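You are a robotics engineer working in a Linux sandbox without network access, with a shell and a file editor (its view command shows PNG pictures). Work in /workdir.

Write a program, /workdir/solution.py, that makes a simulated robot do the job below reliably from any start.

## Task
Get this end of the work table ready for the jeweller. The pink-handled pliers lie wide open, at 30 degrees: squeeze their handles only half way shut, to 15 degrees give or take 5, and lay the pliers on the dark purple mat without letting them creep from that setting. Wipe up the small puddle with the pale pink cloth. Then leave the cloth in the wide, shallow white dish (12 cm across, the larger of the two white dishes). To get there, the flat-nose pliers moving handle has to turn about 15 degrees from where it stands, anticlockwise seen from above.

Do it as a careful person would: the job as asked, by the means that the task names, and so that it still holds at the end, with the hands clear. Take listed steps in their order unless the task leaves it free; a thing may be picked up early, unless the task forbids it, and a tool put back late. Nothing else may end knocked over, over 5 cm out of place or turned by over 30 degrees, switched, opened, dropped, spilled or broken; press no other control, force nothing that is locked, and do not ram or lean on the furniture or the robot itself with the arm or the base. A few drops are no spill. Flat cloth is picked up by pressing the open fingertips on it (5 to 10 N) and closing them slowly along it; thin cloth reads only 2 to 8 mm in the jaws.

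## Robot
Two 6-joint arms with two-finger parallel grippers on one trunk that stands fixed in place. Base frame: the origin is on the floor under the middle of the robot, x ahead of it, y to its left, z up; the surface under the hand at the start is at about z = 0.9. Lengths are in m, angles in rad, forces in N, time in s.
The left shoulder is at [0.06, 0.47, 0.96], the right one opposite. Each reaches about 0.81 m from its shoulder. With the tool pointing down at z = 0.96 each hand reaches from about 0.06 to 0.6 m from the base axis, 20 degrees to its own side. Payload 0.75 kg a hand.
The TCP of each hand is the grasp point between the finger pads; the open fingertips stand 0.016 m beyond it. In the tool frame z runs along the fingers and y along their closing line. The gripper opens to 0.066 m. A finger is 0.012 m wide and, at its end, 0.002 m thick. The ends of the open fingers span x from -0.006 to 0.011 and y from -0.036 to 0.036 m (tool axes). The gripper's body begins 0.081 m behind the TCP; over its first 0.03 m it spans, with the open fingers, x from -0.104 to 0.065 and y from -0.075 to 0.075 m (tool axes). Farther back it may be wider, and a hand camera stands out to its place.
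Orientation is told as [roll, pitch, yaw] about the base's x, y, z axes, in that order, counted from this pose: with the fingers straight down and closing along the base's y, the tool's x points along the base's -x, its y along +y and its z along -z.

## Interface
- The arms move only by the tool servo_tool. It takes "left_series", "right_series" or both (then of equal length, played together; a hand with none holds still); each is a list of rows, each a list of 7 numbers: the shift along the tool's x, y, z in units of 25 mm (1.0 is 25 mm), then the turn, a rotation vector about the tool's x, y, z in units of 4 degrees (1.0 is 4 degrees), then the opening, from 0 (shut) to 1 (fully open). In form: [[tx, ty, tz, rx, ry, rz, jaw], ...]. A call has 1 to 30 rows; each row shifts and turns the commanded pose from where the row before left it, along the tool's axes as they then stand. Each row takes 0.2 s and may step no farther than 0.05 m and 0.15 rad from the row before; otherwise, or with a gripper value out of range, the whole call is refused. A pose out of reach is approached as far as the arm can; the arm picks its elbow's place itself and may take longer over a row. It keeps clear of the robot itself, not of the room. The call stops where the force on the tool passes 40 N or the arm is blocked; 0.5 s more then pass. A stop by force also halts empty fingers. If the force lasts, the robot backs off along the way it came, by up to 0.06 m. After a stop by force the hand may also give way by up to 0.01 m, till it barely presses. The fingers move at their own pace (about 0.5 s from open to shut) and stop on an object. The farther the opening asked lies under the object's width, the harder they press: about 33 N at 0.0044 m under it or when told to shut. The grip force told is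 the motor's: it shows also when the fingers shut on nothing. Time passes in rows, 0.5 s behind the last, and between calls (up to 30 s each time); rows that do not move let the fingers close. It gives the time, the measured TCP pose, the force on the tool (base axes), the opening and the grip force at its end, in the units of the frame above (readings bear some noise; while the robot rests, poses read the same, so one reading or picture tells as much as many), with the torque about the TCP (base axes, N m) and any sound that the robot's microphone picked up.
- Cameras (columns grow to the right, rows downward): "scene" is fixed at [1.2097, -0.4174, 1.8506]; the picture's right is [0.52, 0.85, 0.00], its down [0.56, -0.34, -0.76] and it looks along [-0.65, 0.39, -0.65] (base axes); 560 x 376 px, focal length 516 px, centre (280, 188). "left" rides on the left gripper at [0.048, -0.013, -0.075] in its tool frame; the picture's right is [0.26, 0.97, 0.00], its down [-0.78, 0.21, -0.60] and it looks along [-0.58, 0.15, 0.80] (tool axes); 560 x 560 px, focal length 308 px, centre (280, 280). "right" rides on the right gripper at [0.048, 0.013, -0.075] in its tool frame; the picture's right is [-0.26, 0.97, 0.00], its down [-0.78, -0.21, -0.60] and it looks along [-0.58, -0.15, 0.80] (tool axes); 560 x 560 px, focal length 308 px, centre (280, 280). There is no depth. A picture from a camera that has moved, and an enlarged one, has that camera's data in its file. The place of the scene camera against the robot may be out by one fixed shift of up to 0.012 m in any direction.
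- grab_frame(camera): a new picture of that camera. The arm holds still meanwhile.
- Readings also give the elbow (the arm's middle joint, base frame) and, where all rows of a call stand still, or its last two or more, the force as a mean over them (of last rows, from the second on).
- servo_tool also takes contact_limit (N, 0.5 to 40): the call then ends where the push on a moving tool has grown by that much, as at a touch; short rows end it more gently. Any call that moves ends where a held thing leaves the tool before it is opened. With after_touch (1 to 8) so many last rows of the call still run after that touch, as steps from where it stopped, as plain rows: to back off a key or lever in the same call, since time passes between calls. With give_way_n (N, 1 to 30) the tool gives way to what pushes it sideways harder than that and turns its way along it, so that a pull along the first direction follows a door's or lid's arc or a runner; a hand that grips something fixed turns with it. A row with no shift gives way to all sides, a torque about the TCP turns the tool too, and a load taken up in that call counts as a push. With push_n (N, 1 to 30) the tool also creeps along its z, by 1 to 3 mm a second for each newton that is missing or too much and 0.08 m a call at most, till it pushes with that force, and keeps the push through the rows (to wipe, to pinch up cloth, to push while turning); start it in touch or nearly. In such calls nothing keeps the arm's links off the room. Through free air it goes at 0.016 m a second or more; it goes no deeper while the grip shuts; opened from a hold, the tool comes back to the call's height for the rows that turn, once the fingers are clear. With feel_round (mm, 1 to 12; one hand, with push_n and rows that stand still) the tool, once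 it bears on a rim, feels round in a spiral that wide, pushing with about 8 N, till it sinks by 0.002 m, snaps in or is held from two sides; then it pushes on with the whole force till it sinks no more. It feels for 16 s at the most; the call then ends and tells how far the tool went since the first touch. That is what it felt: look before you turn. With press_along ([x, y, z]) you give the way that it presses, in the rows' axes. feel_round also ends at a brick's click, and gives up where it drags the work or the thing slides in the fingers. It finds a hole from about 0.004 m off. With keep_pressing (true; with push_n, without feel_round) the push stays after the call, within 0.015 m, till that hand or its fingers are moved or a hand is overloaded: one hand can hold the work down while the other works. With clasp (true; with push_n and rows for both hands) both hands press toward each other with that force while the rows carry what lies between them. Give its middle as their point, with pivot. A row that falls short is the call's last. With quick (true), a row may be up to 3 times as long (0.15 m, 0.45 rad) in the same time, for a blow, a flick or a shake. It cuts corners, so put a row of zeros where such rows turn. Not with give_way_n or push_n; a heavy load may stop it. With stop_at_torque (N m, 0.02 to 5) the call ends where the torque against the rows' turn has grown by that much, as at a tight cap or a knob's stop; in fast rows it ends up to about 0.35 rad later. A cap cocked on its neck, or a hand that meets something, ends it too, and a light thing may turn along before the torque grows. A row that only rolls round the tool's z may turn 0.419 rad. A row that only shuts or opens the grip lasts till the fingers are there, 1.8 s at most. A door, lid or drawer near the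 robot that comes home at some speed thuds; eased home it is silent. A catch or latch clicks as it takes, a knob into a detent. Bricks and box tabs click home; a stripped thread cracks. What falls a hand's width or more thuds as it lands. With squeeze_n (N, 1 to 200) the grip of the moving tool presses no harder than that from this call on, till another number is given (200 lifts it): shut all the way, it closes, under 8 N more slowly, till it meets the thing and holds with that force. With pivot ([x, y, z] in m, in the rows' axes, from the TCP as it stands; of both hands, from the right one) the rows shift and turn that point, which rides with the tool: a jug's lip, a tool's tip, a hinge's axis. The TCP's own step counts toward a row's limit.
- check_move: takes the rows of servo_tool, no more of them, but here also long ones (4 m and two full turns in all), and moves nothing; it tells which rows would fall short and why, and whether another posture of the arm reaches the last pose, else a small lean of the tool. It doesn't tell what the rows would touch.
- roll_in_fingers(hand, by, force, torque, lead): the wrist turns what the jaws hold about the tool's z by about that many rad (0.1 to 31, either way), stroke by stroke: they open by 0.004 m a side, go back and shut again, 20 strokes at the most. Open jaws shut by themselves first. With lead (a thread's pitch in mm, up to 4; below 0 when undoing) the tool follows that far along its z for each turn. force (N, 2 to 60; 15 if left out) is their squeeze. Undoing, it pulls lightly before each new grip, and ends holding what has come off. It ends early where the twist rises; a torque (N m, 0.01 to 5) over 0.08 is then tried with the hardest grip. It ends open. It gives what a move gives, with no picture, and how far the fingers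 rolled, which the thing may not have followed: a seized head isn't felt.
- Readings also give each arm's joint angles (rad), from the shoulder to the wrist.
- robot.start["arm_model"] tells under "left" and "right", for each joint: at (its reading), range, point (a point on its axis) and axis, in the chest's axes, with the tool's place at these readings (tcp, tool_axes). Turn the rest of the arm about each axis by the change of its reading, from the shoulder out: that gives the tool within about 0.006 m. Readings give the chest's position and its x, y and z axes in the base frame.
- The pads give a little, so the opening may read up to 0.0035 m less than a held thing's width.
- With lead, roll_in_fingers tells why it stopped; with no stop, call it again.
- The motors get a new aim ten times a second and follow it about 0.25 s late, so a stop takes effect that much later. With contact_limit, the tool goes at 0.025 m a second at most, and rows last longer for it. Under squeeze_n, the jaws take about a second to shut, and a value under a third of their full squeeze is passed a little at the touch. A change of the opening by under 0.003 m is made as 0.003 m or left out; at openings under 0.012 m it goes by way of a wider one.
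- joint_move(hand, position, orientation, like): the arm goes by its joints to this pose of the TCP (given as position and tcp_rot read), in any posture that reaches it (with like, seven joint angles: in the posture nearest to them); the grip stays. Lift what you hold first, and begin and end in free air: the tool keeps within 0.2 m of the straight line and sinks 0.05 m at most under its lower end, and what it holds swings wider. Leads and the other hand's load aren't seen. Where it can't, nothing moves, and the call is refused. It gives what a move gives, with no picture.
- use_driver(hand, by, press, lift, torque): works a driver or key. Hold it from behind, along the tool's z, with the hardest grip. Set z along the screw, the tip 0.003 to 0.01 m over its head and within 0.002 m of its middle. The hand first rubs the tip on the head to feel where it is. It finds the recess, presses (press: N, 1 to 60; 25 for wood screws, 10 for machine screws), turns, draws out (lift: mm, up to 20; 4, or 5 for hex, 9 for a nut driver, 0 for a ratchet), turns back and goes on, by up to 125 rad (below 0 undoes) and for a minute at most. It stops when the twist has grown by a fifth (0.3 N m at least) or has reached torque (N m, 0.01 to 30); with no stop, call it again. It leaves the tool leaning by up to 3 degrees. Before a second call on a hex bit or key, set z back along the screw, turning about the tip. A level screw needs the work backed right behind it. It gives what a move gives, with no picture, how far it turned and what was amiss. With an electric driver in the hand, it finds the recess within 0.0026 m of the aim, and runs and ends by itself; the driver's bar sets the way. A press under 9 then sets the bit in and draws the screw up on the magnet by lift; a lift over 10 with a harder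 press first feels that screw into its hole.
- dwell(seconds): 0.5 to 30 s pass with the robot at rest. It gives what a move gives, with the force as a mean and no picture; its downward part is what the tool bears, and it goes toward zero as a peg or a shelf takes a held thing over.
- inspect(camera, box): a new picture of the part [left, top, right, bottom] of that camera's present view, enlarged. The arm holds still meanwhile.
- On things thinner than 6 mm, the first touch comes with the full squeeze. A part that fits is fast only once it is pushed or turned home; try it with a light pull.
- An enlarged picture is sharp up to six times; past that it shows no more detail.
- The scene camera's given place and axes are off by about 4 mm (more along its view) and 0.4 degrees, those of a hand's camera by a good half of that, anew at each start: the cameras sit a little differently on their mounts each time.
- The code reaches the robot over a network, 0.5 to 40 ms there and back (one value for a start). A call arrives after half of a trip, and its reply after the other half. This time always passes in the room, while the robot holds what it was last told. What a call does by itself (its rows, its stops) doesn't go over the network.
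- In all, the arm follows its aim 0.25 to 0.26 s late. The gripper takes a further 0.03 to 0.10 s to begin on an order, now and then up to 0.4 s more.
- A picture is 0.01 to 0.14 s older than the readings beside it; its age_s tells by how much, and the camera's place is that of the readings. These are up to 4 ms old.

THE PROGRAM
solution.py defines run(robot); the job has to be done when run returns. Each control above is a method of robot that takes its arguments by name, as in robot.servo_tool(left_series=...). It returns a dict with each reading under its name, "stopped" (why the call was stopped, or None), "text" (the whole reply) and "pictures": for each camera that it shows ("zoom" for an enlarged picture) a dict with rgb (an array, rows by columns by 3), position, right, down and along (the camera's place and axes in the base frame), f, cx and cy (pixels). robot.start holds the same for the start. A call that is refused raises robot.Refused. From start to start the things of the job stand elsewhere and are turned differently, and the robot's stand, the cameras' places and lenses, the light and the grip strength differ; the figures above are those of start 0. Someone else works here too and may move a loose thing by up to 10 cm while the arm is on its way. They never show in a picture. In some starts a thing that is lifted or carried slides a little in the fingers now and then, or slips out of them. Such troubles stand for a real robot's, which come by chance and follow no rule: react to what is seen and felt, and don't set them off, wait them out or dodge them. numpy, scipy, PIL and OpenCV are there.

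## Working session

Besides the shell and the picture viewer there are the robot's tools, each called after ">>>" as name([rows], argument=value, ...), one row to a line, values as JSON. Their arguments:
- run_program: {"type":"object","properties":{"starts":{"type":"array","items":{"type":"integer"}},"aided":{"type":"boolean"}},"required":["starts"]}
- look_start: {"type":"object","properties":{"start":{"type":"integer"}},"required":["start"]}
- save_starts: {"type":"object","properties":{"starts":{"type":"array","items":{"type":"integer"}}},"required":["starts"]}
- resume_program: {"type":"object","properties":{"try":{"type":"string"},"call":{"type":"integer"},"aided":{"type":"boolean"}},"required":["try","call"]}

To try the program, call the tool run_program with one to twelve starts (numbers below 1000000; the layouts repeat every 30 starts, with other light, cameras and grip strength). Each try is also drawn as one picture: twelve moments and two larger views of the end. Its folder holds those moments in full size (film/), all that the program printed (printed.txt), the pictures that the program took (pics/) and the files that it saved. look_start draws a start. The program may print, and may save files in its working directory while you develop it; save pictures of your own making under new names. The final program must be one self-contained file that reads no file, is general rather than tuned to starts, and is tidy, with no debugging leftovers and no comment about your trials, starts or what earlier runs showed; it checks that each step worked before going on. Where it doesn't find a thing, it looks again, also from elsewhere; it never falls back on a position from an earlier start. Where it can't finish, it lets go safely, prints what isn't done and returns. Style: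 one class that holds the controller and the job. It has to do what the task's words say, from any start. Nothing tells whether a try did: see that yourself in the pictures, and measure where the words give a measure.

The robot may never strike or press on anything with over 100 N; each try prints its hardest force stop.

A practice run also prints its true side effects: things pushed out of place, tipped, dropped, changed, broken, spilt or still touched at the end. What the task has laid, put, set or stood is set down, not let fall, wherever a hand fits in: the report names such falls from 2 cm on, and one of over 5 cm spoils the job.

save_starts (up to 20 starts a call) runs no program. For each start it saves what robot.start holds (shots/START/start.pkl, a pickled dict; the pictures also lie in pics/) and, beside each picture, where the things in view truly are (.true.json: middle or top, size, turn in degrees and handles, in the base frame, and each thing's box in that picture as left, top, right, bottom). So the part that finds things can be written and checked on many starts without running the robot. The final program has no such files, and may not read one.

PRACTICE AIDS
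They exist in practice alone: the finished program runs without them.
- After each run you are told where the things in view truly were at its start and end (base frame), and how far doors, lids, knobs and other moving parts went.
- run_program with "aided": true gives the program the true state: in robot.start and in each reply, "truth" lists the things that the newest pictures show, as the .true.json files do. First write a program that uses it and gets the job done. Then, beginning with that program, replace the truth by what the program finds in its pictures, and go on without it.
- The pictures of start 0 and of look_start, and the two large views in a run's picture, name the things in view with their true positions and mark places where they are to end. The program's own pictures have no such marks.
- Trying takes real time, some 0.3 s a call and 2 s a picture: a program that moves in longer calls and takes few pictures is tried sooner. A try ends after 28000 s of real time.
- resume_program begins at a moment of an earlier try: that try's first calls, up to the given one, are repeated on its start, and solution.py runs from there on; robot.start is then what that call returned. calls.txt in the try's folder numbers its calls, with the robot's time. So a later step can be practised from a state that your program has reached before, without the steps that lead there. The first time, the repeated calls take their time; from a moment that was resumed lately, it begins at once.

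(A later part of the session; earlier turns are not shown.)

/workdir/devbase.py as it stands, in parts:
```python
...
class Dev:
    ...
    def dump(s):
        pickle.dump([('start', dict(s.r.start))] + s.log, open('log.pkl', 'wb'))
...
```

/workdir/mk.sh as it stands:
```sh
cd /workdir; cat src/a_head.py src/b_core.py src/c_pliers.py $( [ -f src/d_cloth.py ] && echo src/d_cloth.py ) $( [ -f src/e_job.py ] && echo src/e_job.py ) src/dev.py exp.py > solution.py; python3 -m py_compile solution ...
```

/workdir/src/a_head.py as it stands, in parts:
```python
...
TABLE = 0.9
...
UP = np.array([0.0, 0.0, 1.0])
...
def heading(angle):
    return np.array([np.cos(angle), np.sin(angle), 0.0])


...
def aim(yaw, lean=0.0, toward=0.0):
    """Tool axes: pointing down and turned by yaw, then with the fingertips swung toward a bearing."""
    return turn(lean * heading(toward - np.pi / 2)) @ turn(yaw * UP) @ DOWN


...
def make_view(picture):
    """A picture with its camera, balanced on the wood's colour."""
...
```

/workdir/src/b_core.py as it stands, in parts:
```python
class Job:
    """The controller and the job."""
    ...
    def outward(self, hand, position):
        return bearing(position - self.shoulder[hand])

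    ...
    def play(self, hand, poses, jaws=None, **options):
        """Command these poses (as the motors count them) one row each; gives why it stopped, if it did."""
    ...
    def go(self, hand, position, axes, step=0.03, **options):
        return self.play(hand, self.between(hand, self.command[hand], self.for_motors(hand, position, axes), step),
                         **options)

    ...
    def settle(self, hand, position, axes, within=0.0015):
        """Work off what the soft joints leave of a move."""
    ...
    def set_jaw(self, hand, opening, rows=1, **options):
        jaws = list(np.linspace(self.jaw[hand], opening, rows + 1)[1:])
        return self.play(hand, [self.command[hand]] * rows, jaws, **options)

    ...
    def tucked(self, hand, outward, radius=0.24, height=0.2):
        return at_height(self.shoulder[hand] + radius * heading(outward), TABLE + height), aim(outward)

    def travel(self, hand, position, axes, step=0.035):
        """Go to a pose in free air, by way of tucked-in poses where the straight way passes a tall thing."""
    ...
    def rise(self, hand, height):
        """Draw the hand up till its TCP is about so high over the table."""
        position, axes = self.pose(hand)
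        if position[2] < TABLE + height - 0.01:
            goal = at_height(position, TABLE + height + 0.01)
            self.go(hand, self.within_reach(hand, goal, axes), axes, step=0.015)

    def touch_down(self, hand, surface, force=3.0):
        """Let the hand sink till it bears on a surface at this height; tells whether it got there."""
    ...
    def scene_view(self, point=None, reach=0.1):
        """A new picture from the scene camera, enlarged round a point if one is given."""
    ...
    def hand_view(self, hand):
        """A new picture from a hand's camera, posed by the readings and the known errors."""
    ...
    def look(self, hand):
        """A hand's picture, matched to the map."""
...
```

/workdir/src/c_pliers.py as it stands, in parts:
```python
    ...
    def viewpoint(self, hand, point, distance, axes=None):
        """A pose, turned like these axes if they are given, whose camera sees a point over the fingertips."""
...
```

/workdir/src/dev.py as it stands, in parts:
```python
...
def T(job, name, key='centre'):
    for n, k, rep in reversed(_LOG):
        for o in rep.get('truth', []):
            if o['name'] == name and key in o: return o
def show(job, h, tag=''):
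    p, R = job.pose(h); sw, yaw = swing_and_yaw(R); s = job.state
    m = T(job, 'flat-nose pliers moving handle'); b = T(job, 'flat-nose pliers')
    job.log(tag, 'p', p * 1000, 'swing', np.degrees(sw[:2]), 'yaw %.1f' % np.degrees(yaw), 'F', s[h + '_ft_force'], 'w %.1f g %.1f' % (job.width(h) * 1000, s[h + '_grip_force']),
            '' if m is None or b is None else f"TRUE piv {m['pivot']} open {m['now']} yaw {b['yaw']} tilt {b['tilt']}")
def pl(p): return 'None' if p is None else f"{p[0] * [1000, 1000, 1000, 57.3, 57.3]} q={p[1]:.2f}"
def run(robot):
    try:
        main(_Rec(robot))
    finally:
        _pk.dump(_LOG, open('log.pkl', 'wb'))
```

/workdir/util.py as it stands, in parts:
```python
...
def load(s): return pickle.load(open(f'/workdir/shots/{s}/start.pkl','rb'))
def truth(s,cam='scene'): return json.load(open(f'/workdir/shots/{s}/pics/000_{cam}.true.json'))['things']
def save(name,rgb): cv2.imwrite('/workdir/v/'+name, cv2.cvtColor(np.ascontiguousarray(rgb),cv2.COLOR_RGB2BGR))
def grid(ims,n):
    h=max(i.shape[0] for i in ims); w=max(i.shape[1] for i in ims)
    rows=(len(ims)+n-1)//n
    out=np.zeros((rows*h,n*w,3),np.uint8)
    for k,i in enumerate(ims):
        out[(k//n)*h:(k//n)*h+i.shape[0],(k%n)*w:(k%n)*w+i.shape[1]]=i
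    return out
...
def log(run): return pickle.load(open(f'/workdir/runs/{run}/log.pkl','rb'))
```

View /workdir/start0/pics/000_scene.png

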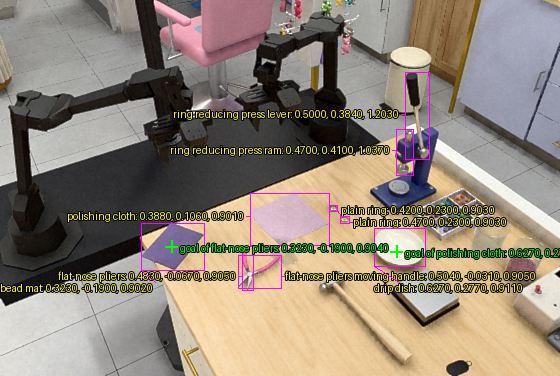

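```bash
cd /workdir && python3 -c "
from util import *
for o in truth(0): print(o)
for s in range(30):
    t={o['name']:o for o in truth(s)}
    c=[o for n,o in t.items() if 'cloth' in n]
    print(s, c[0].get('centre', c[0]) if c else None, c[0].get('yaw') if c else None)
" | cut -c1-330; cat runs/008_start15/dev.txt | cut -c1-220
```

```text
{'name': 'flat-nose pliers moving handle', 'centre': [0.504, -0.031, 0.905], 'moves': 'turns', 'axis': [0.0, 0.0, -1.0], 'pivot': [0.508, -0.074, 0.905], 'now': 30.0, 'shut_open': [0.0, 30.0], 'box': [238, 255, 281, 288]}
{'name': 'flat-nose pliers', 'centre': [0.483, -0.067, 0.905], 'size': [0.132, 0.033, 0.01], 'yaw': -37.0, 'tilt': 0, 'foot_top_z': [0.9, 0.91], 'box': [242, 246, 253, 290]}
{'name': 'bead mat', 'top': [0.323, -0.19, 0.904], 'size': [0.12, 0.09], 'yaw': 123.0}
{'name': 'polishing cloth', 'centre': [0.388, 0.106, 0.901], 'corners': [[0.316, 0.032, 0.901], [0.463, 0.039, 0.901], [0.461, 0.185, 0.902], [0.314, 0.179, 0.902]], 'top_z': 0.902, 'own_corners': [[0.461, 0.185, 0.902], [0.314, 0.179, 0.902], [0.316, 0.032, 0.901], [0.463, 0.039, 0.901]], 'lies_open': 1.0, 'box': [250, 193, 329
{'name': 'drip dish', 'top': [0.627, 0.277, 0.904], 'size': [0.075, 0.075], 'yaw': -106.0}
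{'name': 'bead mat', 'centre': [0.323, -0.19, 0.902], 'size': [0.13, 0.1, 0.004], 'yaw': 123.0, 'tilt': 0, 'foot_top_z': [0.9, 0.904], 'box': [141, 223, 204, 270]}
{'name': 'plain ring', 'centre': [0.42, 0.23, 0.903], 'size': [0.021, 0.021, 0.006], 'yaw': 180.0, 'tilt': 0, 'foot_top_z': [0.9, 0.906], 'box': [329, 205, 337, 211]}
{'name': 'plain ring', 'centre': [0.47, 0.23, 0.903], 'size': [0.021, 0.021, 0.006], 'yaw': 180.0, 'tilt': 0, 'foot_top_z': [0.9, 0.906], 'box': [340, 216, 349, 223]}
{'name': 'ring reducing press ram', 'centre': [0.47, 0.41, 1.037], 'moves': 'slides', 'axis': [0.0, 0.0, -1.0], 'now': -0.0, 'shut_open': [0.0, 0.046], 'box': [396, 129, 413, 175]}
{'name': 'ring reducing press lever', 'centre': [0.5, 0.384, 1.203], 'handles': [[0.5, 0.362, 1.264]], 'moves': 'turns', 'axis': [1.0, 0.0, 0.0], 'pivot': [0.5, 0.435, 1.062], 'now': -0.0, 'shut_open': [0.0, 65.0], 'box': [405, 72, 429, 159]}
{'name': 'drip dish', 'centre': [0.627, 0.277, 0.911], 'size': [0.124, 0.118, 0.021], 'yaw': -106.0, 'tilt': 0, 'foot_top_z': [0.9, 0.921], 'box': [374, 228, 425, 266]}
0 [0.388, 0.106, 0.901] None
1 [0.438, 0.006, 0.901] None
2 [0.388, 0.106, 0.901] None
3 [0.388, 0.007, 0.901] None
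4 [0.388, -0.044, 0.901] None
5 [0.388, 0.007, 0.901] None
6 [0.388, 0.006, 0.901] None
7 [0.388, -0.043, 0.901] None
8 [0.388, 0.006, 0.901] None
9 [0.438, 0.006, 0.901] None
10 [0.388, 0.007, 0.901] None
11 [0.388, 0.106, 0.901] None
12 [0.388, 0.006, 0.901] None
13 [0.388, 0.057, 0.901] None
14 [0.388, 0.006, 0.901] None
15 [0.388, 0.106, 0.901] None
16 [0.438, -0.043, 0.901] None
17 [0.388, 0.106, 0.901] None
18 [0.438, 0.056, 0.901] None
19 [0.388, 0.107, 0.901] None
20 [0.388, 0.007, 0.901] None
21 [0.388, 0.106, 0.901] None
22 [0.388, 0.107, 0.901] None
23 [0.388, 0.006, 0.901] None
24 [0.388, -0.044, 0.901] None
25 [0.388, 0.056, 0.901] None
26 [0.388, 0.057, 0.901] None
27 [0.388, 0.006, 0.901] None
28 [0.388, 0.007, 0.901] None
29 [0.388, -0.043, 0.901] None
[4s #4] {'pose': array([ 0.5, -0.1,  0.9,  1.3,  0.5]), 'scale': np.float64(0.9953389468414429), 'overlap': 0.939762532711029, 'shown': np.float64(1.0)}
[4s #4] mat [ 330.3 -127.4  904.    27.2]
[12s #7] look right 0.71 [-2.4 -2.8  4.8] [-15.6   4.2  -1.2]
[12s #7]    pliers (array([493.3, -92.1, 905. ,  75.5,  29.7]), np.float64(0.998), 0.93, np.float64(0.95))
[16s #8] close_in p [495.8 -81.  942. ] swing [15.7 -4.6] yaw -104.4 F [-23.1, -16.1, -4.7] w 66.1 g 0.1 TRUE piv [0.5, -0.088, 0.905] open 30.0 yaw -90.0 tilt 0
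[16s #9] look right 0.71 [ 0.4  0.1 -0.5] [ 0.2 -0.7 -1.9]
[16s #9]    pliers (array([492.5, -91.8, 905. ,  74.9,  29.4]), np.float64(1.007), 0.95, np.float64(0.98))
[19s #11] close_in p [496.  -78.5 926.5] swing [16.7 -4.7] yaw -105.1 F [1.9, 2.8, 4.3] w 66.1 g 0.0 TRUE piv [0.5, -0.088, 0.905] open 30.0 yaw -90.0 tilt 0
[19s #12]    pliers (array([492.5, -91.1, 905. ,  74.8,  29.6]), np.float64(1.003), 0.95, np.float64(0.98))
[24s #14] touch: gap 10.3 sunk 10.2 [-15.7, -11.7, -0.4]
[25s #15] touch: gap 0.1 sunk 0.2 [12.3, 7.0, 19.2]
[25s #15] landed True p [497.3 -77.6 915.9] swing [17.6 -5. ] yaw -104.9 F [12.3, 7.0, 19.2] w 66.1 g 0.1 TRUE piv [0.5, -0.088, 0.905] open 30.0 yaw -90.0 tilt 0
[25s #16]    pliers (array([492.9, -91.2, 905. ,  74.7,  29.6]), np.float64(0.999), 0.95, np.float64(0.95))
[25s #16]    along 25.6 slack 0.0 target 47.2
[27s #17] squeezed p [496.6 -77.  915.9] swing [17.6 -5. ] yaw -104.8 F [-10.5, -8.3, 7.9] w 47.9 g 3.8 TRUE piv [0.499, -0.088, 0.905] open 16.6 yaw -100.0 tilt 0
[27s #18]    pliers (array([491.6, -91.6, 905. ,  71.4,  16.2]), np.float64(1.002), 0.95, np.float64(0.95))
[33s #23] look right 0.33 [ 8.9 -3.3  4.7] [-18.9 -23.2  30.8]
[33s #23]    pliers (array([491.6, -92. , 905. ,  71.7,  16.6]), np.float64(1.001), 0.93, np.float64(0.92))
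[40s #27] close_in p [482.9 -60.1 952.4] swing [27.1  5.4] yaw -78.6 F [-21.6, -13.2, -3.4] w 65.8 g 0.0 TRUE piv [0.499, -0.088, 0.905] open 16.6 yaw -100.0 tilt 0
[40s #28] look right 0.47 [ 1.9 -2.8  1.6] [-12.3  -2.8   2.4]
[40s #28]    pliers (array([487.9, -92. , 905. ,  73.6,  16.5]), np.float64(0.956), 0.87, np.float64(0.8))
[46s #32] close_in p [479.2 -60.1 928.9] swing [27.1  6.3] yaw -76.9 F [11.1, 7.8, 5.1] w 65.8 g 0.1 TRUE piv [0.499, -0.088, 0.905] open 16.6 yaw -100.0 tilt 0
[46s #33]    pliers (array([487.3, -92.4, 905. ,  73.6,  16.4]), np.float64(1.002), 0.88, np.float64(0.8))
[52s #35] touch: gap 12.6 sunk 14.9 [10.3, 5.9, 10.5]
[53s #36] touch: gap -2.3 sunk -0.1 [2.0, 0.6, 7.6]
[53s #36] landed True p [480.5 -58.8 913.8] swing [28.1  6.4] yaw -76.5 F [2.0, 0.6, 7.6] w 31.1 g 0.1 TRUE piv [0.499, -0.088, 0.905] open 16.6 yaw -100.0 tilt 0
[55s #38] gripped p [480.7 -59.5 913.6] swing [27.9  6.3] yaw -76.8 F [-14.4, -11.0, 2.0] w 12.3 g 32.7 TRUE piv [0.501, -0.088, 0.905] open 18.4 yaw -97.0 tilt 0
[57s #39] lifted p [477.1 -63.6 933.7] swing [26.3  7.4] yaw -77.3 F [-15.4, -10.2, -7.7] w 12.6 g 32.7 TRUE piv [0.498, -0.092, 0.926] open 19.1 yaw -97.0 tilt 2
[67s #43] over p [ 334.  -144.6  934. ] swing [-25.4  17. ] yaw 56.1 F [19.7, 20.7, -1.3] w 12.3 g 33.4 TRUE piv [0.364, -0.116, 0.921] open 18.5 yaw 37.0 tilt 10
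[70s #46] low p [ 333.5 -145.5  932.4] swing [-23.8  15.7] yaw 57.1 F [19.9, 23.4, 0.1] w 12.3 g 33.4 TRUE piv [0.364, -0.116, 0.925] open 19.1 yaw 38.0 tilt 5
[73s #47] touch: gap 12.4 sunk 15.8 [18.0, 19.5, 3.4]
[74s #48] touch: gap -3.4 sunk 0.2 [14.1, 17.1, 9.4]
[74s #48] set p [ 333.2 -145.8  916.4] swing [-22.8  15.1] yaw 57.0 F [14.1, 17.1, 9.4] w 12.3 g 33.2 TRUE piv [0.364, -0.116, 0.909] open 19.1 yaw 38.0 tilt 4
[75s #49] open p [ 331.8 -144.6  916.9] swing [-22.6  15. ] yaw 57.2 F [16.4, 19.4, 9.0] w 27.6 g 0.1 TRUE piv [0.365, -0.117, 0.909] open 18.9 yaw 38.0 tilt 0
[79s #53] look right 0.71 [-2.1  2.6 -2.7] [ 8.3 10.   7.2]
[79s #53]    pliers (array([ 357.8, -118. ,  909. ,  207.7,   18.6]), np.float64(0.989), 0.95, np.float64(0.98))
[79s #53] end p [ 333.9 -114.5  988.1] swing [-2.9  3.4] yaw 54.9 F [15.4, 16.7, 3.5] w 66.1 g 0.1 TRUE piv [0.365, -0.117, 0.909] open 18.9 yaw 38.0 tilt 0
```

```bash
cd /workdir && cp exp.py exp_pliers.py && cat > exp.py <<'EOF'
def C(j):
    c = T(j, 'polishing cloth')
    return {k: c[k] for k in c if k not in ('name', 'box', 'corners')}
def main(robot):
    j = Job(robot); h = 'left'
    j.map = [make_view(robot.start['pictures']['scene'])]
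    c = np.array(T(j, 'polishing cloth')['centre']); c[2] = TABLE
    j.travel('right', *j.tucked('right', -0.3))
    j.travel('left', *j.tucked('left', -1.0))
    j.map.append(j.scene_view(c + [0.05, -0.04, 0], 0.2))
    j.scene_view(c + [0.105, -0.085, 0], 0.08)
    out = j.outward(h, c)
    axes = aim(out)
    j.travel(h, *j.viewpoint(h, c + [0.05, -0.04, 0], 0.12)); j.look(h)
    j.travel(h, c + 0.06 * UP, axes); j.look(h)
    j.go(h, c + 0.028 * UP, axes); j.settle(h, c + 0.028 * UP, axes, 0.003)
    j.touch_down(h, TABLE); show(j, h, 'down'); j.log(C(j))
    j.play(h, [j.command[h]] * 4, push_n=7); show(j, h, 'pressed')
    j.set_jaw(h, 0.0, rows=12, push_n=7); show(j, h, 'pinched')
    j.hand_view(h); j.scene_view(c, 0.12); j.log(C(j))
    j.go(h, c + 0.07 * UP, axes, step=0.01); show(j, h, 'lifted')
    j.hand_view(h); j.scene_view(c + 0.04 * UP, 0.12); j.log(C(j))
    j.go(h, c + 0.16 * UP, axes, step=0.015); show(j, h, 'lifted')
    j.hand_view(h); j.scene_view(c + 0.06 * UP, 0.16); j.log(C(j))
    j.scene_view(c + [0.105, -0.085, 0], 0.08)
EOF
sh mk.sh
```

```text
(no output)
```

>>> run_program(starts=[15], aided=true)

```text
start 15: the program ran to its end; ended at 28 s after 22 calls; force stops 0; side effects: cloth is still touched; cloth was laid on the spill, not wiped over it; picture: runs/009_start15/film.png
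truly, at the start (base frame, m): flat-nose pliers moving handle middle [0.532, -0.059, 0.905], turned to 30.0 degrees (shut 0.0, open 30.0); flat-nose pliers middle [0.49, -0.064, 0.905], turned -90.0 degrees; bead mat top [0.336, -0.122, 0.904], turned -152.0 degrees; polishing cloth middle [0.388, 0.106, 0.901], its own corners [[0.461, 0.185, 0.902], [0.314, 0.179, 0.902], [0.316, 0.032, 0.901], [0.463, 0.039, 0.901]], 100% lying open; drip dish top [0.625, 0.264, 0.904], turned 75.0 degrees; plain ring middle [0.42, 0.23, 0.903], turned 180.0 degrees; bead mat middle [0.336, -0.122, 0.902], turned -152.0 degrees; plain ring middle [0.47, 0.23, 0.903], turned 180.0 degrees; ring reducing press ram middle [0.47, 0.41, 1.037], slid to -0.0 (shut 0.0, open 0.046); ring reducing press lever middle [0.5, 0.384, 1.203], turned to -0.0 degrees (shut 0.0, open 65.0); drip dish middle [0.625, 0.264, 0.911], turned 75.0 degrees
truly, at the end (base frame, m): flat-nose pliers moving handle middle [0.532, -0.059, 0.905], turned to 30.0 degrees (shut 0.0, open 30.0); flat-nose pliers middle [0.49, -0.064, 0.905], turned -90.0 degrees; bead mat top [0.336, -0.122, 0.904], turned -152.0 degrees; polishing cloth middle [0.388, 0.109, 1.007], its own corners [[0.401, 0.121, 0.963], [0.338, 0.12, 0.979], [0.396, 0.11, 0.954], [0.423, 0.082, 0.966]], 26% lying open; drip dish top [0.625, 0.264, 0.904], turned 75.0 degrees; plain ring middle [0.42, 0.23, 0.903], turned 180.0 degrees; plain ring middle [0.47, 0.23, 0.903], turned 180.0 degrees; bead mat middle [0.336, -0.122, 0.902], turned -152.0 degrees; ring reducing press ram middle [0.47, 0.41, 1.037], slid to -0.0 (shut 0.0, open 0.046); drip dish middle [0.625, 0.264, 0.911], turned 75.0 degrees; ring reducing press lever middle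 [0.5, 0.384, 1.203], turned to -0.0 degrees (shut 0.0, open 65.0); composing table clasps drawer middle [0.6, 0.051, 0.736], slid to 0.0 (shut 0.0, open 0.668); chasing hammer middle [0.75, 0.08, 0.914], turned -176.0 degrees; steel bench block middle [0.77, 0.23, 0.915], turned 0.0 degrees
truly, parts that move: flat-nose pliers moving handle turns from 0 (shut) to 30 (open) degrees: 30 at the start, 30 to 30 on the way, 30 at the end; ring reducing press ram slides from 0 (shut) to 46 (open) mm: -0 at the start, -0 to -0 on the way, -0 at the end; ring reducing press lever turns from 0 (shut) to 65 (open) degrees: -0 at the start, -0 to -0 on the way, -0 at the end; composing table clasps drawer slides from 0 (shut) to 668 (open) mm: 0 at the start, 0 to 0 on the way, 0 at the end; composing table chains drawer slides from 0 (shut) to 668 (open) mm: 0 at the start, 0 to 0 on the way, 0 at the end
```

```bash
cd /workdir && cut -c1-330 runs/009_start15/dev.txt; python3 -c "
from util import *
L=log('009_start15')
ims=[]
for n,k,r in L[1:]:
    if n in('grab_frame','inspect'):
        p=list(r['pictures'].values())[-1]['rgb']; print(n,k,p.shape)
        ims.append(cv2.resize(p,(480,int(480*p.shape[0]/p.shape[1]))))
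save('a.png',grid(ims,4))
"
```

```text
[7s #7] look left 0.8 [-1.1  1.1  1.4] [-7.  -1.6  2. ]
[10s #9] look left 0.82 [-0.3 -0.5  0.3] [-1.5  0.4 -1.1]
[16s #11] touch: gap 20.0 sunk 18.4 [6.2, -6.4, 14.6]
[18s #12] touch: gap 1.6 sunk -0.2 [-2.5, 2.8, 5.4]
[18s #12] down p [390.1 104.8 917.8] swing [-0.9 -0.5] yaw -47.9 F [-2.5, 2.8, 5.4] w 66.1 g 0.0 TRUE piv [0.5, -0.088, 0.905] open 30.0 yaw -90.0 tilt 0
[18s #12] {'centre': [0.388, 0.106, 0.901], 'top_z': 0.902, 'own_corners': [[0.462, 0.184, 0.902], [0.314, 0.178, 0.902], [0.317, 0.031, 0.901], [0.463, 0.039, 0.901]], 'lies_open': 1.0}
[19s #13] pressed p [390.8 104.3 917.8] swing [-1.1 -0.7] yaw -48.0 F [6.2, -6.3, 17.7] w 66.1 g 0.0 TRUE piv [0.5, -0.088, 0.905] open 30.0 yaw -90.0 tilt 0
[24s #14] pinched p [391.  104.  917.9] swing [-1.4 -1. ] yaw -47.9 F [-1.9, 3.1, 12.7] w 2.1 g 32.3 TRUE piv [0.5, -0.088, 0.905] open 30.0 yaw -90.0 tilt 0
[24s #16] {'centre': [0.394, 0.107, 0.908], 'top_z': 0.932, 'own_corners': [[0.45, 0.146, 0.908], [0.359, 0.184, 0.906], [0.35, 0.048, 0.901], [0.458, 0.043, 0.901]], 'lies_open': 0.62}
[25s #17] lifted p [385.5 108.3 948.9] swing [1.7 1.5] yaw -48.0 F [-8.3, 9.2, -5.9] w 2.1 g 32.7 TRUE piv [0.5, -0.088, 0.905] open 30.0 yaw -90.0 tilt 0
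[25s #19] {'centre': [0.387, 0.112, 0.922], 'top_z': 0.954, 'own_corners': [[0.438, 0.146, 0.901], [0.349, 0.178, 0.909], [0.352, 0.059, 0.901], [0.448, 0.055, 0.901]], 'lies_open': 0.51}
[27s #20] lifted p [ 386.7  105.9 1047.1] swing [1.  0.8] yaw -47.8 F [-16.6, 18.8, -10.2] w 2.1 g 32.7 TRUE piv [0.5, -0.088, 0.905] open 30.0 yaw -90.0 tilt 0
[27s #22] {'centre': [0.388, 0.109, 1.007], 'top_z': 1.05, 'own_corners': [[0.401, 0.121, 0.963], [0.342, 0.116, 0.977], [0.396, 0.11, 0.954], [0.421, 0.082, 0.965]], 'lies_open': 0.26}
inspect {'camera': 'scene', 'box': [278, 173, 462, 291]} (376, 560, 3)
inspect {'camera': 'scene', 'box': [312, 216, 387, 266]} (376, 560, 3)
grab_frame {'camera': 'left'} (560, 560, 3)
grab_frame {'camera': 'left'} (560, 560, 3)
grab_frame {'camera': 'left'} (560, 560, 3)
inspect {'camera': 'scene', 'box': [319, 180, 426, 245]} (376, 560, 3)
grab_frame {'camera': 'left'} (560, 560, 3)
inspect {'camera': 'scene', 'box': [320, 170, 429, 234]} (376, 560, 3)
grab_frame {'camera': 'left'} (560, 560, 3)
inspect {'camera': 'scene', 'box': [305, 156, 453, 242]} (376, 560, 3)
inspect {'camera': 'scene', 'box': [312, 216, 387, 266]} (376, 560, 3)
```

View /workdir/v/a.png

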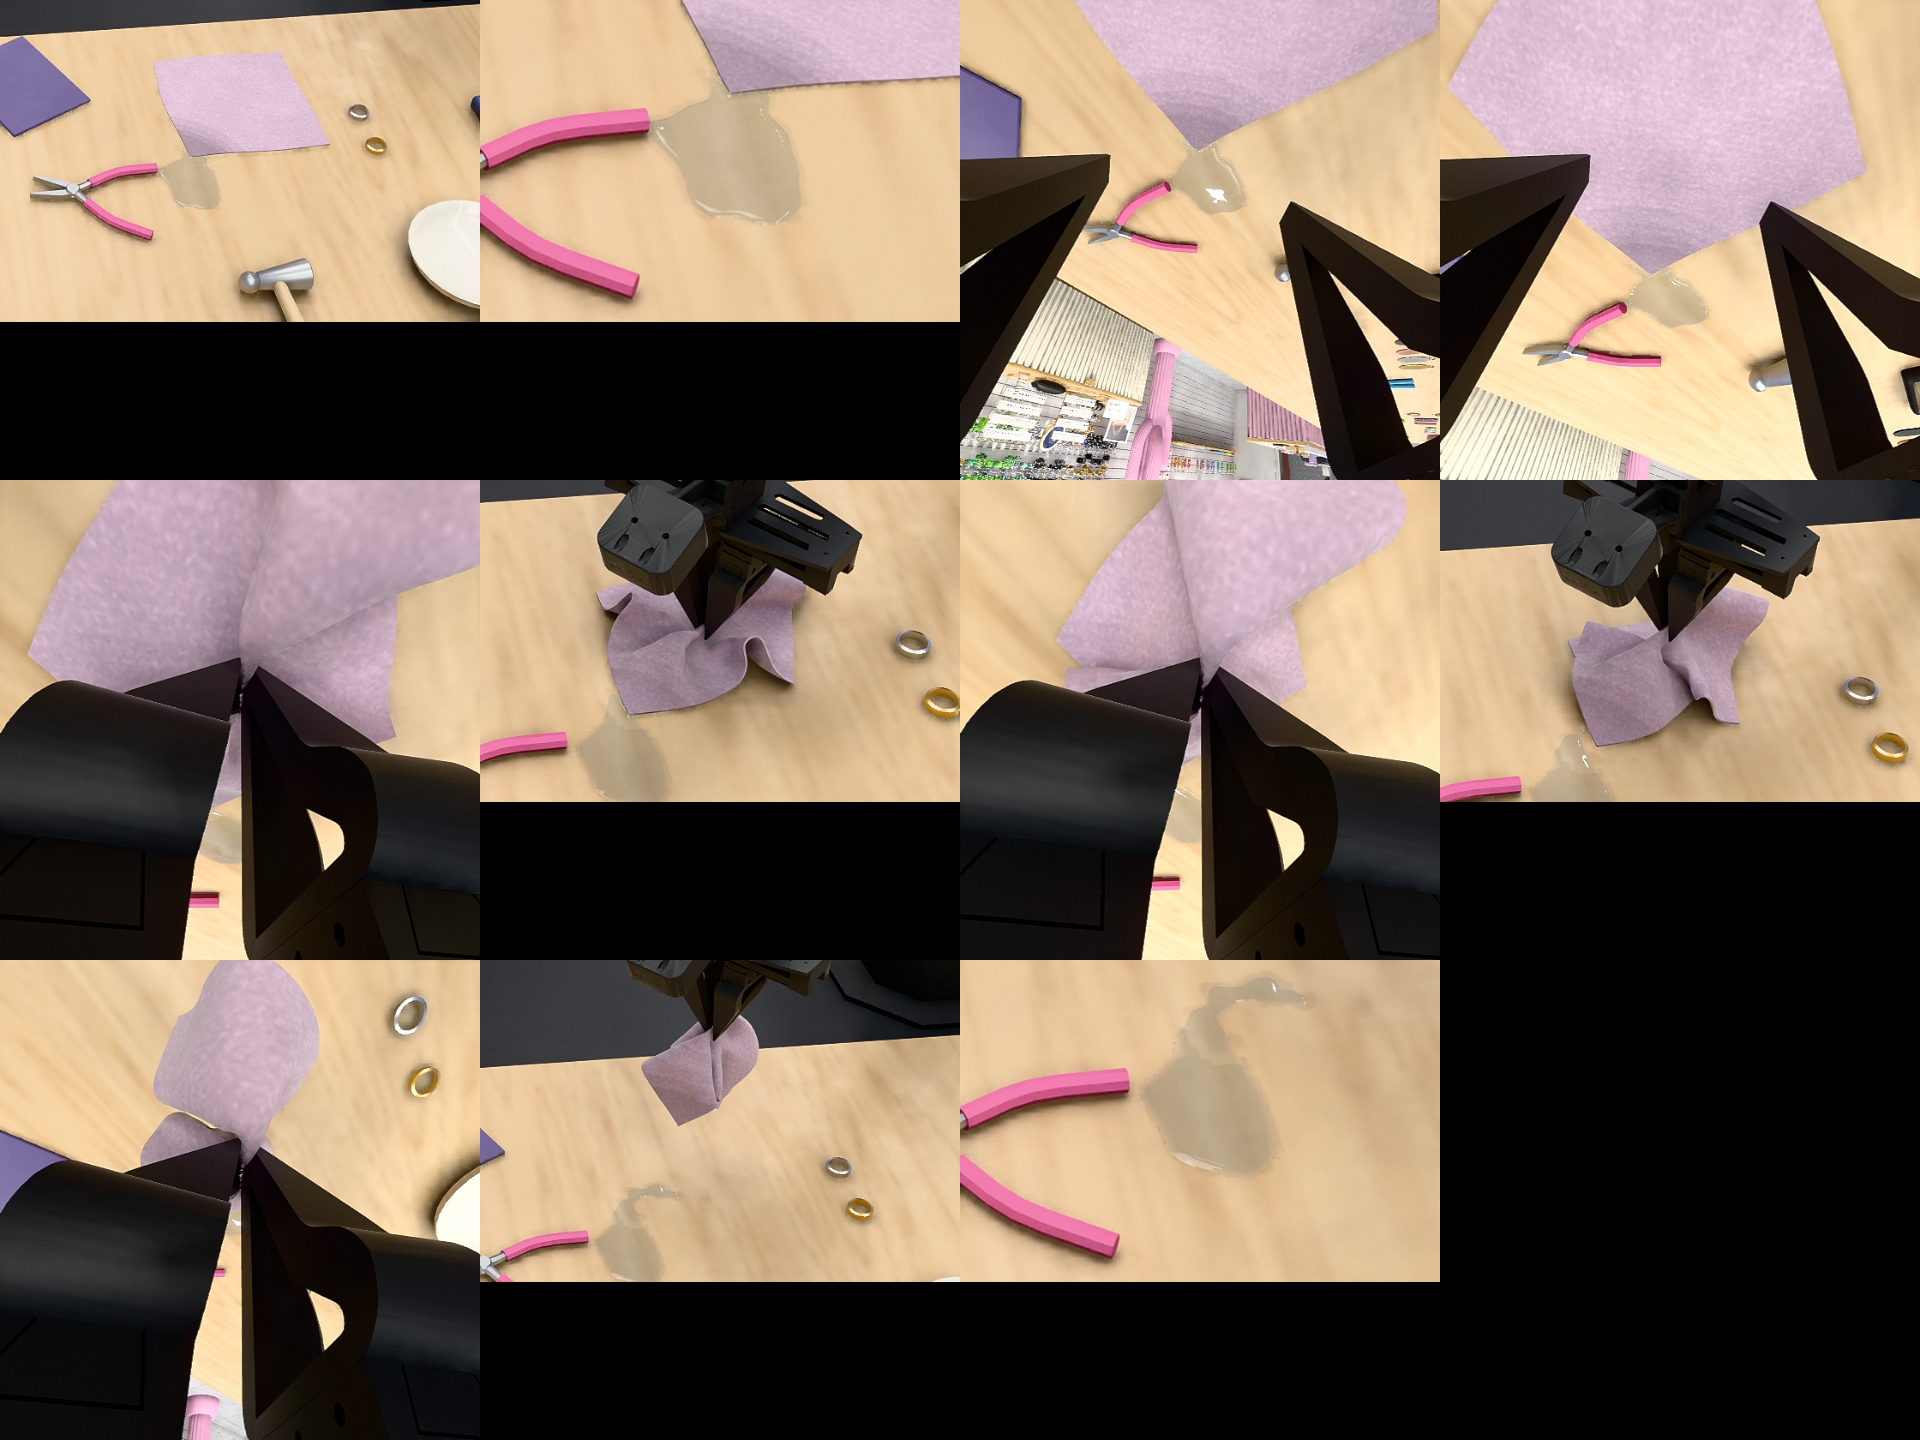

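```bash
cd /workdir && cat runs/009_start15/calls.txt | tail -5 | cut -c1-150; cat > exp.py <<'EOF'
def C(j):
    c = T(j, 'polishing cloth')
    return {k: c[k] for k in c if k not in ('name', 'box', 'corners')}
def main(robot):
    import os
    print(os.getcwd(), os.path.exists('/workdir/runs/009_start15/log.pkl'), list(robot.start.keys()))
    L = _pk.load(open('/workdir/runs/009_start15/log.pkl', 'rb'))
    print(len(L))
EOF
sh mk.sh
```

```text
18 25.5 s inspect
19 27.3 s servo_tool
20 27.4 s grab_frame
21 27.5 s inspect
22 27.6 s inspect
```

>>> resume_program(try="009_start15", call=20, aided=true)

```text
start 15: the program ran to its end; ended at 27 s after 0 calls; force stops 0; side effects: cloth is still touched; cloth was laid on the spill, not wiped over it; picture: runs/010_start15/film.png
truly, at the start (base frame, m): flat-nose pliers moving handle middle [0.532, -0.059, 0.905], turned to 30.0 degrees (shut 0.0, open 30.0); flat-nose pliers middle [0.49, -0.064, 0.905], turned -90.0 degrees; bead mat top [0.336, -0.122, 0.904], turned -152.0 degrees; polishing cloth middle [0.388, 0.106, 0.901], its own corners [[0.461, 0.185, 0.902], [0.314, 0.179, 0.902], [0.316, 0.032, 0.901], [0.463, 0.039, 0.901]], 100% lying open; drip dish top [0.625, 0.264, 0.904], turned 75.0 degrees; plain ring middle [0.42, 0.23, 0.903], turned 180.0 degrees; bead mat middle [0.336, -0.122, 0.902], turned -152.0 degrees; plain ring middle [0.47, 0.23, 0.903], turned 180.0 degrees; ring reducing press ram middle [0.47, 0.41, 1.037], slid to -0.0 (shut 0.0, open 0.046); ring reducing press lever middle [0.5, 0.384, 1.203], turned to -0.0 degrees (shut 0.0, open 65.0); drip dish middle [0.625, 0.264, 0.911], turned 75.0 degrees
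truly, at the end (base frame, m): flat-nose pliers moving handle middle [0.532, -0.059, 0.905], turned to 30.0 degrees (shut 0.0, open 30.0); flat-nose pliers middle [0.49, -0.064, 0.905], turned -90.0 degrees; bead mat top [0.336, -0.122, 0.904], turned -152.0 degrees; polishing cloth middle [0.388, 0.109, 1.007], its own corners [[0.402, 0.121, 0.963], [0.343, 0.111, 0.977], [0.397, 0.11, 0.954], [0.42, 0.084, 0.965]], 25% lying open; drip dish top [0.625, 0.264, 0.904], turned 75.0 degrees; plain ring middle [0.42, 0.23, 0.903], turned 180.0 degrees; plain ring middle [0.47, 0.23, 0.903], turned 180.0 degrees; bead mat middle [0.336, -0.122, 0.902], turned -152.0 degrees; ring reducing press ram middle [0.47, 0.41, 1.037], slid to -0.0 (shut 0.0, open 0.046); drip dish middle [0.625, 0.264, 0.911], turned 75.0 degrees; ring reducing press lever middle [0.5, 0.384, 1.203], turned to -0.0 degrees (shut 0.0, open 65.0); composing table clasps drawer middle [0.6, 0.051, 0.736], slid to 0.0 (shut 0.0, open 0.668); chasing hammer middle [0.75, 0.08, 0.914], turned -176.0 degrees; steel bench block middle [0.77, 0.23, 0.915], turned 0.0 degrees
truly, parts that move: flat-nose pliers moving handle turns from 0 (shut) to 30 (open) degrees: 30 at the start, 30 to 30 on the way, 30 at the end; ring reducing press ram slides from 0 (shut) to 46 (open) mm: -0 at the start, -0 to -0 on the way, -0 at the end; ring reducing press lever turns from 0 (shut) to 65 (open) degrees: -0 at the start, -0 to -0 on the way, -0 at the end; composing table clasps drawer slides from 0 (shut) to 668 (open) mm: 0 at the start, 0 to 0 on the way, 0 at the end; composing table chains drawer slides from 0 (shut) to 668 (open) mm: 0 at the start, 0 to 0 on the way, 0 at the end
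/workdir/runs/010_start15 True ['stopped', 'text', 'time_s', 'left_position', 'left_tcp_rot', 'left_ft_force', 'left_moment', 'left_gripper_width', 'left_grip_force', 'left_joint angles', 'left_elbow', 'right_position', 'right_tcp_rot', 'right_ft_force', 'right_moment', 'right_gripper_width', 'right_grip_force', 'right_joint angles', 'right_elbow', 'chest position', 'chest axes', 'taken', 'truth', 'pictures', 'arm_model']
23
```

```bash
cd /workdir && python3 - <<'EOF'
s=open('src/dev.py').read()
s=s.replace("def run(robot):\n", '''def _ckpt(self, name):
    self.log('CKPT', name, 'call', len(_LOG) - 1)
    _pk.dump({k: v for k, v in self.__dict__.items() if k != 'robot'}, open(f'ckpt_{name}.pkl', 'wb'))
Job.ckpt = _ckpt
def resumed(robot, run, name):
    j = Job(robot); st = dict(robot.start)
    j.__dict__.update(_pk.load(open(f'/workdir/runs/{run}/ckpt_{name}.pkl', 'rb'))); j.state.update(st)
    return j
def C(j):
    c = T(j, 'polishing cloth')
    return {k: c[k] for k in c if k not in ('name', 'box', 'corners')}
def run(robot):
''')
open('src/dev.py','w').write(s)
EOF
cat >> util.py <<'EOF'
def sheet(run, name='a.png', n=4, w=400, sel=None, first=0, last=10**9):
    L=log(run); ims=[]
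    for i,(m,k,r) in enumerate(L):
        if m in('grab_frame','inspect') and first<=i<=last and (sel is None or sel(i,m,k)):
            p=list(r['pictures'].values())[-1]['rgb']
            s=w/max(p.shape[:2]); p=cv2.resize(p,None,fx=s,fy=s,interpolation=cv2.INTER_AREA).copy()
            cv2.putText(p,str(i),(4,18),0,0.6,(255,0,0),2); ims.append(p)
    save(name,grid(ims,n))
EOF
cat > exp.py <<'EOF'
def main(robot):
    j = Job(robot); h = 'left'
    L = _pk.load(open('/workdir/runs/009_start15/log.pkl', 'rb'))
    j.map = [make_view(L[0][2]['pictures']['scene'])]
    pud = np.array([0.485, 0.03, TABLE]); axes = aim(j.outward(h, pud), 0.3, j.outward(h, pud))
    def peek(tag):
        j.go(h, pud + [-0.08, 0.1, 0.15], axes, step=0.02); j.scene_view(pud, 0.1); j.log(tag, C(j))
    j.go(h, pud + [0, 0.02, 0.13], axes, step=0.02)
    j.go(h, pud + [0, 0.02, 0.035], axes, step=0.012); j.scene_view(pud, 0.1); show(j, h, 'low')
    j.touch_down(h, TABLE); show(j, h, 'down'); j.scene_view(pud, 0.1); j.log(C(j))
    p, R = j.command[h]
    poses = [(p + 0.02 * (heading(a) - heading(0)) + [0.02 * min(1, a / 3), -0.015 * min(1, a / 3), 0], R) for a in np.arange(1, 29) * np.pi / 7]
    j.play(h, poses, push_n=4, press_along=(R.T @ -UP).tolist()); show(j, h, 'wiped'); j.scene_view(pud, 0.1); j.log(C(j))
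    j.rise(h, 0.12); peek('after 1')
    j.ckpt('w1')
EOF
sh mk.sh
```

```text
(no output)
```

>>> resume_program(try="009_start15", call=20, aided=true)

```text
start 15: the program ran to its end; ended at 43 s after 10 calls; force stops 0; side effects: cloth was laid on the spill, not wiped over it; picture: runs/011_start15/film.png
truly, at the start (base frame, m): flat-nose pliers moving handle middle [0.532, -0.059, 0.905], turned to 30.0 degrees (shut 0.0, open 30.0); flat-nose pliers middle [0.49, -0.064, 0.905], turned -90.0 degrees; bead mat top [0.336, -0.122, 0.904], turned -152.0 degrees; polishing cloth middle [0.388, 0.106, 0.901], its own corners [[0.461, 0.185, 0.902], [0.314, 0.179, 0.902], [0.316, 0.032, 0.901], [0.463, 0.039, 0.901]], 100% lying open; drip dish top [0.625, 0.264, 0.904], turned 75.0 degrees; plain ring middle [0.42, 0.23, 0.903], turned 180.0 degrees; bead mat middle [0.336, -0.122, 0.902], turned -152.0 degrees; plain ring middle [0.47, 0.23, 0.903], turned 180.0 degrees; ring reducing press ram middle [0.47, 0.41, 1.037], slid to -0.0 (shut 0.0, open 0.046); ring reducing press lever middle [0.5, 0.384, 1.203], turned to -0.0 degrees (shut 0.0, open 65.0); drip dish middle [0.625, 0.264, 0.911], turned 75.0 degrees
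truly, at the end (base frame, m): flat-nose pliers moving handle middle [0.532, -0.059, 0.905], turned to 30.0 degrees (shut 0.0, open 30.0); flat-nose pliers middle [0.49, -0.064, 0.905], turned -90.0 degrees; bead mat top [0.336, -0.122, 0.904], turned -152.0 degrees; polishing cloth middle [0.38, 0.107, 0.923], its own corners [[0.41, 0.16, 0.902], [0.304, 0.124, 0.901], [0.385, 0.101, 0.901], [0.43, 0.075, 0.901]], 39% lying open; drip dish top [0.625, 0.264, 0.904], turned 75.0 degrees; plain ring middle [0.42, 0.23, 0.903], turned 180.0 degrees; plain ring middle [0.47, 0.23, 0.903], turned 180.0 degrees; ring reducing press ram middle [0.47, 0.41, 1.037], slid to -0.0 (shut 0.0, open 0.046); drip dish middle [0.625, 0.264, 0.911], turned 75.0 degrees; ring reducing press lever middle [0.5, 0.384, 1.203], turned to -0.0 degrees (shut 0.0, open 65.0); bead mat middle [0.336, -0.122, 0.902], turned -152.0 degrees; composing table clasps drawer middle [0.6, 0.051, 0.736], slid to 0.0 (shut 0.0, open 0.668); chasing hammer middle [0.75, 0.08, 0.914], turned -176.0 degrees; steel bench block middle [0.77, 0.23, 0.915], turned 0.0 degrees; bead sorting tray middle [0.605, 0.48, 0.91], turned 180.0 degrees
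truly, parts that move: flat-nose pliers moving handle turns from 0 (shut) to 30 (open) degrees: 30 at the start, 30 to 30 on the way, 30 at the end; ring reducing press ram slides from 0 (shut) to 46 (open) mm: -0 at the start, -0 to -0 on the way, -0 at the end; ring reducing press lever turns from 0 (shut) to 65 (open) degrees: -0 at the start, -0 to -0 on the way, -0 at the end; composing table clasps drawer slides from 0 (shut) to 668 (open) mm: 0 at the start, 0 to 0 on the way, 0 at the end; composing table chains drawer slides from 0 (shut) to 668 (open) mm: 0 at the start, 0 to 0 on the way, 0 at the end
```

```bash
cd /workdir && cut -c1-250 runs/011_start15/dev.txt; python3 -c "
from util import *
sheet('011_start15',w=560,n=2)"
```

```text
[32s #4] low p [484.6  49.1 917.3] swing [-10.9 -10.4] yaw -46.2 F [19.7, -20.4, 3.6] w 2.1 g 0.1 TRUE piv [0.5, -0.088, 0.905] open 30.0 yaw -90.0 tilt 0
[33s #5] touch: gap 1.3 sunk 0.0 [14.4, -13.6, 9.0]
[33s #5] down p [484.6  49.3 917.3] swing [-11.6 -11.1] yaw -46.2 F [14.4, -13.6, 9.0] w 2.1 g 0.1 TRUE piv [0.5, -0.088, 0.905] open 30.0 yaw -90.0 tilt 0
[33s #6] {'centre': [0.38, 0.107, 0.923], 'top_z': 0.96, 'own_corners': [[0.41, 0.16, 0.902], [0.304, 0.124, 0.901], [0.385, 0.101, 0.901], [0.43, 0.075, 0.901]], 'lies_open': 0.39}
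[39s #7] wiped p [492.2  15.9 917.2] swing [-14.  -11.4] yaw -47.3 F [13.5, -24.6, 14.0] w 1.0 g 0.0 TRUE piv [0.5, -0.088, 0.905] open 30.0 yaw -90.0 tilt 0
[39s #8] {'centre': [0.38, 0.107, 0.923], 'top_z': 0.96, 'own_corners': [[0.41, 0.16, 0.902], [0.304, 0.124, 0.901], [0.385, 0.101, 0.901], [0.43, 0.075, 0.901]], 'lies_open': 0.39}
[43s #11] after 1 {'centre': [0.38, 0.107, 0.923], 'top_z': 0.96, 'own_corners': [[0.41, 0.16, 0.902], [0.304, 0.124, 0.901], [0.385, 0.101, 0.901], [0.43, 0.075, 0.901]], 'lies_open': 0.39}
[43s #11] CKPT w1 call 10
```

View /workdir/v/a.png

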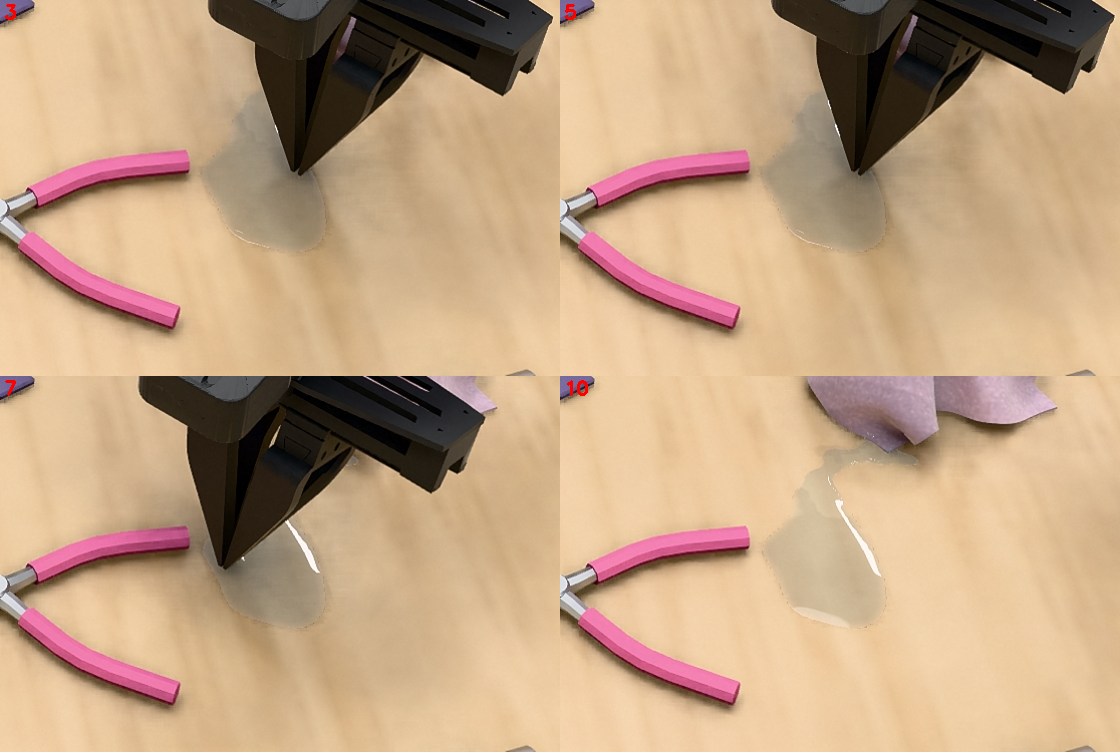

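```bash
cd /workdir && sed -i "s/    j = Job(robot); h = 'left'/    j = Job(robot); h = 'left'; j.jaw[h] = 0.0/" exp.py && sh mk.sh
```

```text
(no output)
```

>>> resume_program(try="009_start15", call=20, aided=true)

```text
start 15: the program ran to its end; ended at 44 s after 10 calls; force stops 0; side effects: cloth is still touched; picture: runs/012_start15/film.png
truly, at the start (base frame, m): flat-nose pliers moving handle middle [0.532, -0.059, 0.905], turned to 30.0 degrees (shut 0.0, open 30.0); flat-nose pliers middle [0.49, -0.064, 0.905], turned -90.0 degrees; bead mat top [0.336, -0.122, 0.904], turned -152.0 degrees; polishing cloth middle [0.388, 0.106, 0.901], its own corners [[0.461, 0.185, 0.902], [0.314, 0.179, 0.902], [0.316, 0.032, 0.901], [0.463, 0.039, 0.901]], 100% lying open; drip dish top [0.625, 0.264, 0.904], turned 75.0 degrees; plain ring middle [0.42, 0.23, 0.903], turned 180.0 degrees; bead mat middle [0.336, -0.122, 0.902], turned -152.0 degrees; plain ring middle [0.47, 0.23, 0.903], turned 180.0 degrees; ring reducing press ram middle [0.47, 0.41, 1.037], slid to -0.0 (shut 0.0, open 0.046); ring reducing press lever middle [0.5, 0.384, 1.203], turned to -0.0 degrees (shut 0.0, open 65.0); drip dish middle [0.625, 0.264, 0.911], turned 75.0 degrees
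truly, at the end (base frame, m): flat-nose pliers moving handle middle [0.536, -0.068, 0.905], turned to 26.0 degrees (shut 0.0, open 30.0); flat-nose pliers middle [0.498, -0.079, 0.905], turned -83.0 degrees; bead mat top [0.336, -0.122, 0.904], turned -152.0 degrees; polishing cloth middle [0.405, 0.128, 1.022], its own corners [[0.424, 0.137, 0.977], [0.358, 0.139, 0.985], [0.406, 0.116, 0.979], [0.446, 0.107, 1.004]], 26% lying open; drip dish top [0.625, 0.264, 0.904], turned 75.0 degrees; plain ring middle [0.42, 0.23, 0.903], turned 180.0 degrees; plain ring middle [0.47, 0.23, 0.903], turned 180.0 degrees; ring reducing press ram middle [0.47, 0.41, 1.037], slid to -0.0 (shut 0.0, open 0.046); drip dish middle [0.625, 0.264, 0.911], turned 75.0 degrees; ring reducing press lever middle [0.5, 0.384, 1.203], turned to -0.0 degrees (shut 0.0, open 65.0); bead mat middle [0.336, -0.122, 0.902], turned -152.0 degrees; composing table clasps drawer middle [0.6, 0.051, 0.736], slid to 0.0 (shut 0.0, open 0.668); chasing hammer middle [0.75, 0.08, 0.914], turned -176.0 degrees; steel bench block middle [0.77, 0.23, 0.915], turned 0.0 degrees; bead sorting tray middle [0.605, 0.48, 0.91], turned 180.0 degrees
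truly, parts that move: flat-nose pliers moving handle turns from 0 (shut) to 30 (open) degrees: 30 at the start, 26 to 30 on the way, 26 at the end; ring reducing press ram slides from 0 (shut) to 46 (open) mm: -0 at the start, -0 to -0 on the way, -0 at the end; ring reducing press lever turns from 0 (shut) to 65 (open) degrees: -0 at the start, -0 to -0 on the way, -0 at the end; composing table clasps drawer slides from 0 (shut) to 668 (open) mm: 0 at the start, 0 to 0 on the way, 0 at the end; composing table chains drawer slides from 0 (shut) to 668 (open) mm: 0 at the start, 0 to 0 on the way, 0 at the end
```

```bash
cd /workdir && cut -c1-250 runs/012_start15/dev.txt; python3 -c "
from util import *
sheet('012_start15',w=560,n=2)"
```

```text
[31s #4] low p [484.7  48.3 920.7] swing [-11.1 -10.5] yaw -46.3 F [19.1, -20.3, 4.8] w 2.1 g 32.8 TRUE piv [0.5, -0.088, 0.905] open 30.0 yaw -90.0 tilt 0
[33s #5] touch: gap 4.7 sunk 0.4 [15.4, -14.6, 9.4]
[33s #5] down p [485.1  47.9 920.3] swing [-11.9 -11.3] yaw -46.2 F [15.4, -14.6, 9.4] w 2.1 g 32.7 TRUE piv [0.5, -0.088, 0.905] open 30.0 yaw -90.0 tilt 0
[33s #6] {'centre': [0.487, 0.043, 0.91], 'top_z': 0.934, 'own_corners': [[0.522, 0.046, 0.901], [0.427, 0.056, 0.902], [0.497, 0.026, 0.901], [0.523, 0.02, 0.901]], 'lies_open': 0.27}
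[39s #7] wiped p [496.   15.3 919.8] swing [-15.2 -12.6] yaw -47.3 F [11.5, -21.3, 20.3] w 2.1 g 33.1 TRUE piv [0.51, -0.102, 0.905] open 26.0 yaw -83.0 tilt 0
[39s #8] {'centre': [0.498, 0.014, 0.909], 'top_z': 0.929, 'own_corners': [[0.544, 0.043, 0.901], [0.442, 0.025, 0.901], [0.515, 0.012, 0.901], [0.528, -0.02, 0.904]], 'lies_open': 0.27}
[44s #11] after 1 {'centre': [0.405, 0.128, 1.022], 'top_z': 1.061, 'own_corners': [[0.424, 0.137, 0.977], [0.358, 0.139, 0.985], [0.406, 0.116, 0.979], [0.446, 0.107, 1.004]], 'lies_open': 0.26}
[44s #11] CKPT w1 call 10
```

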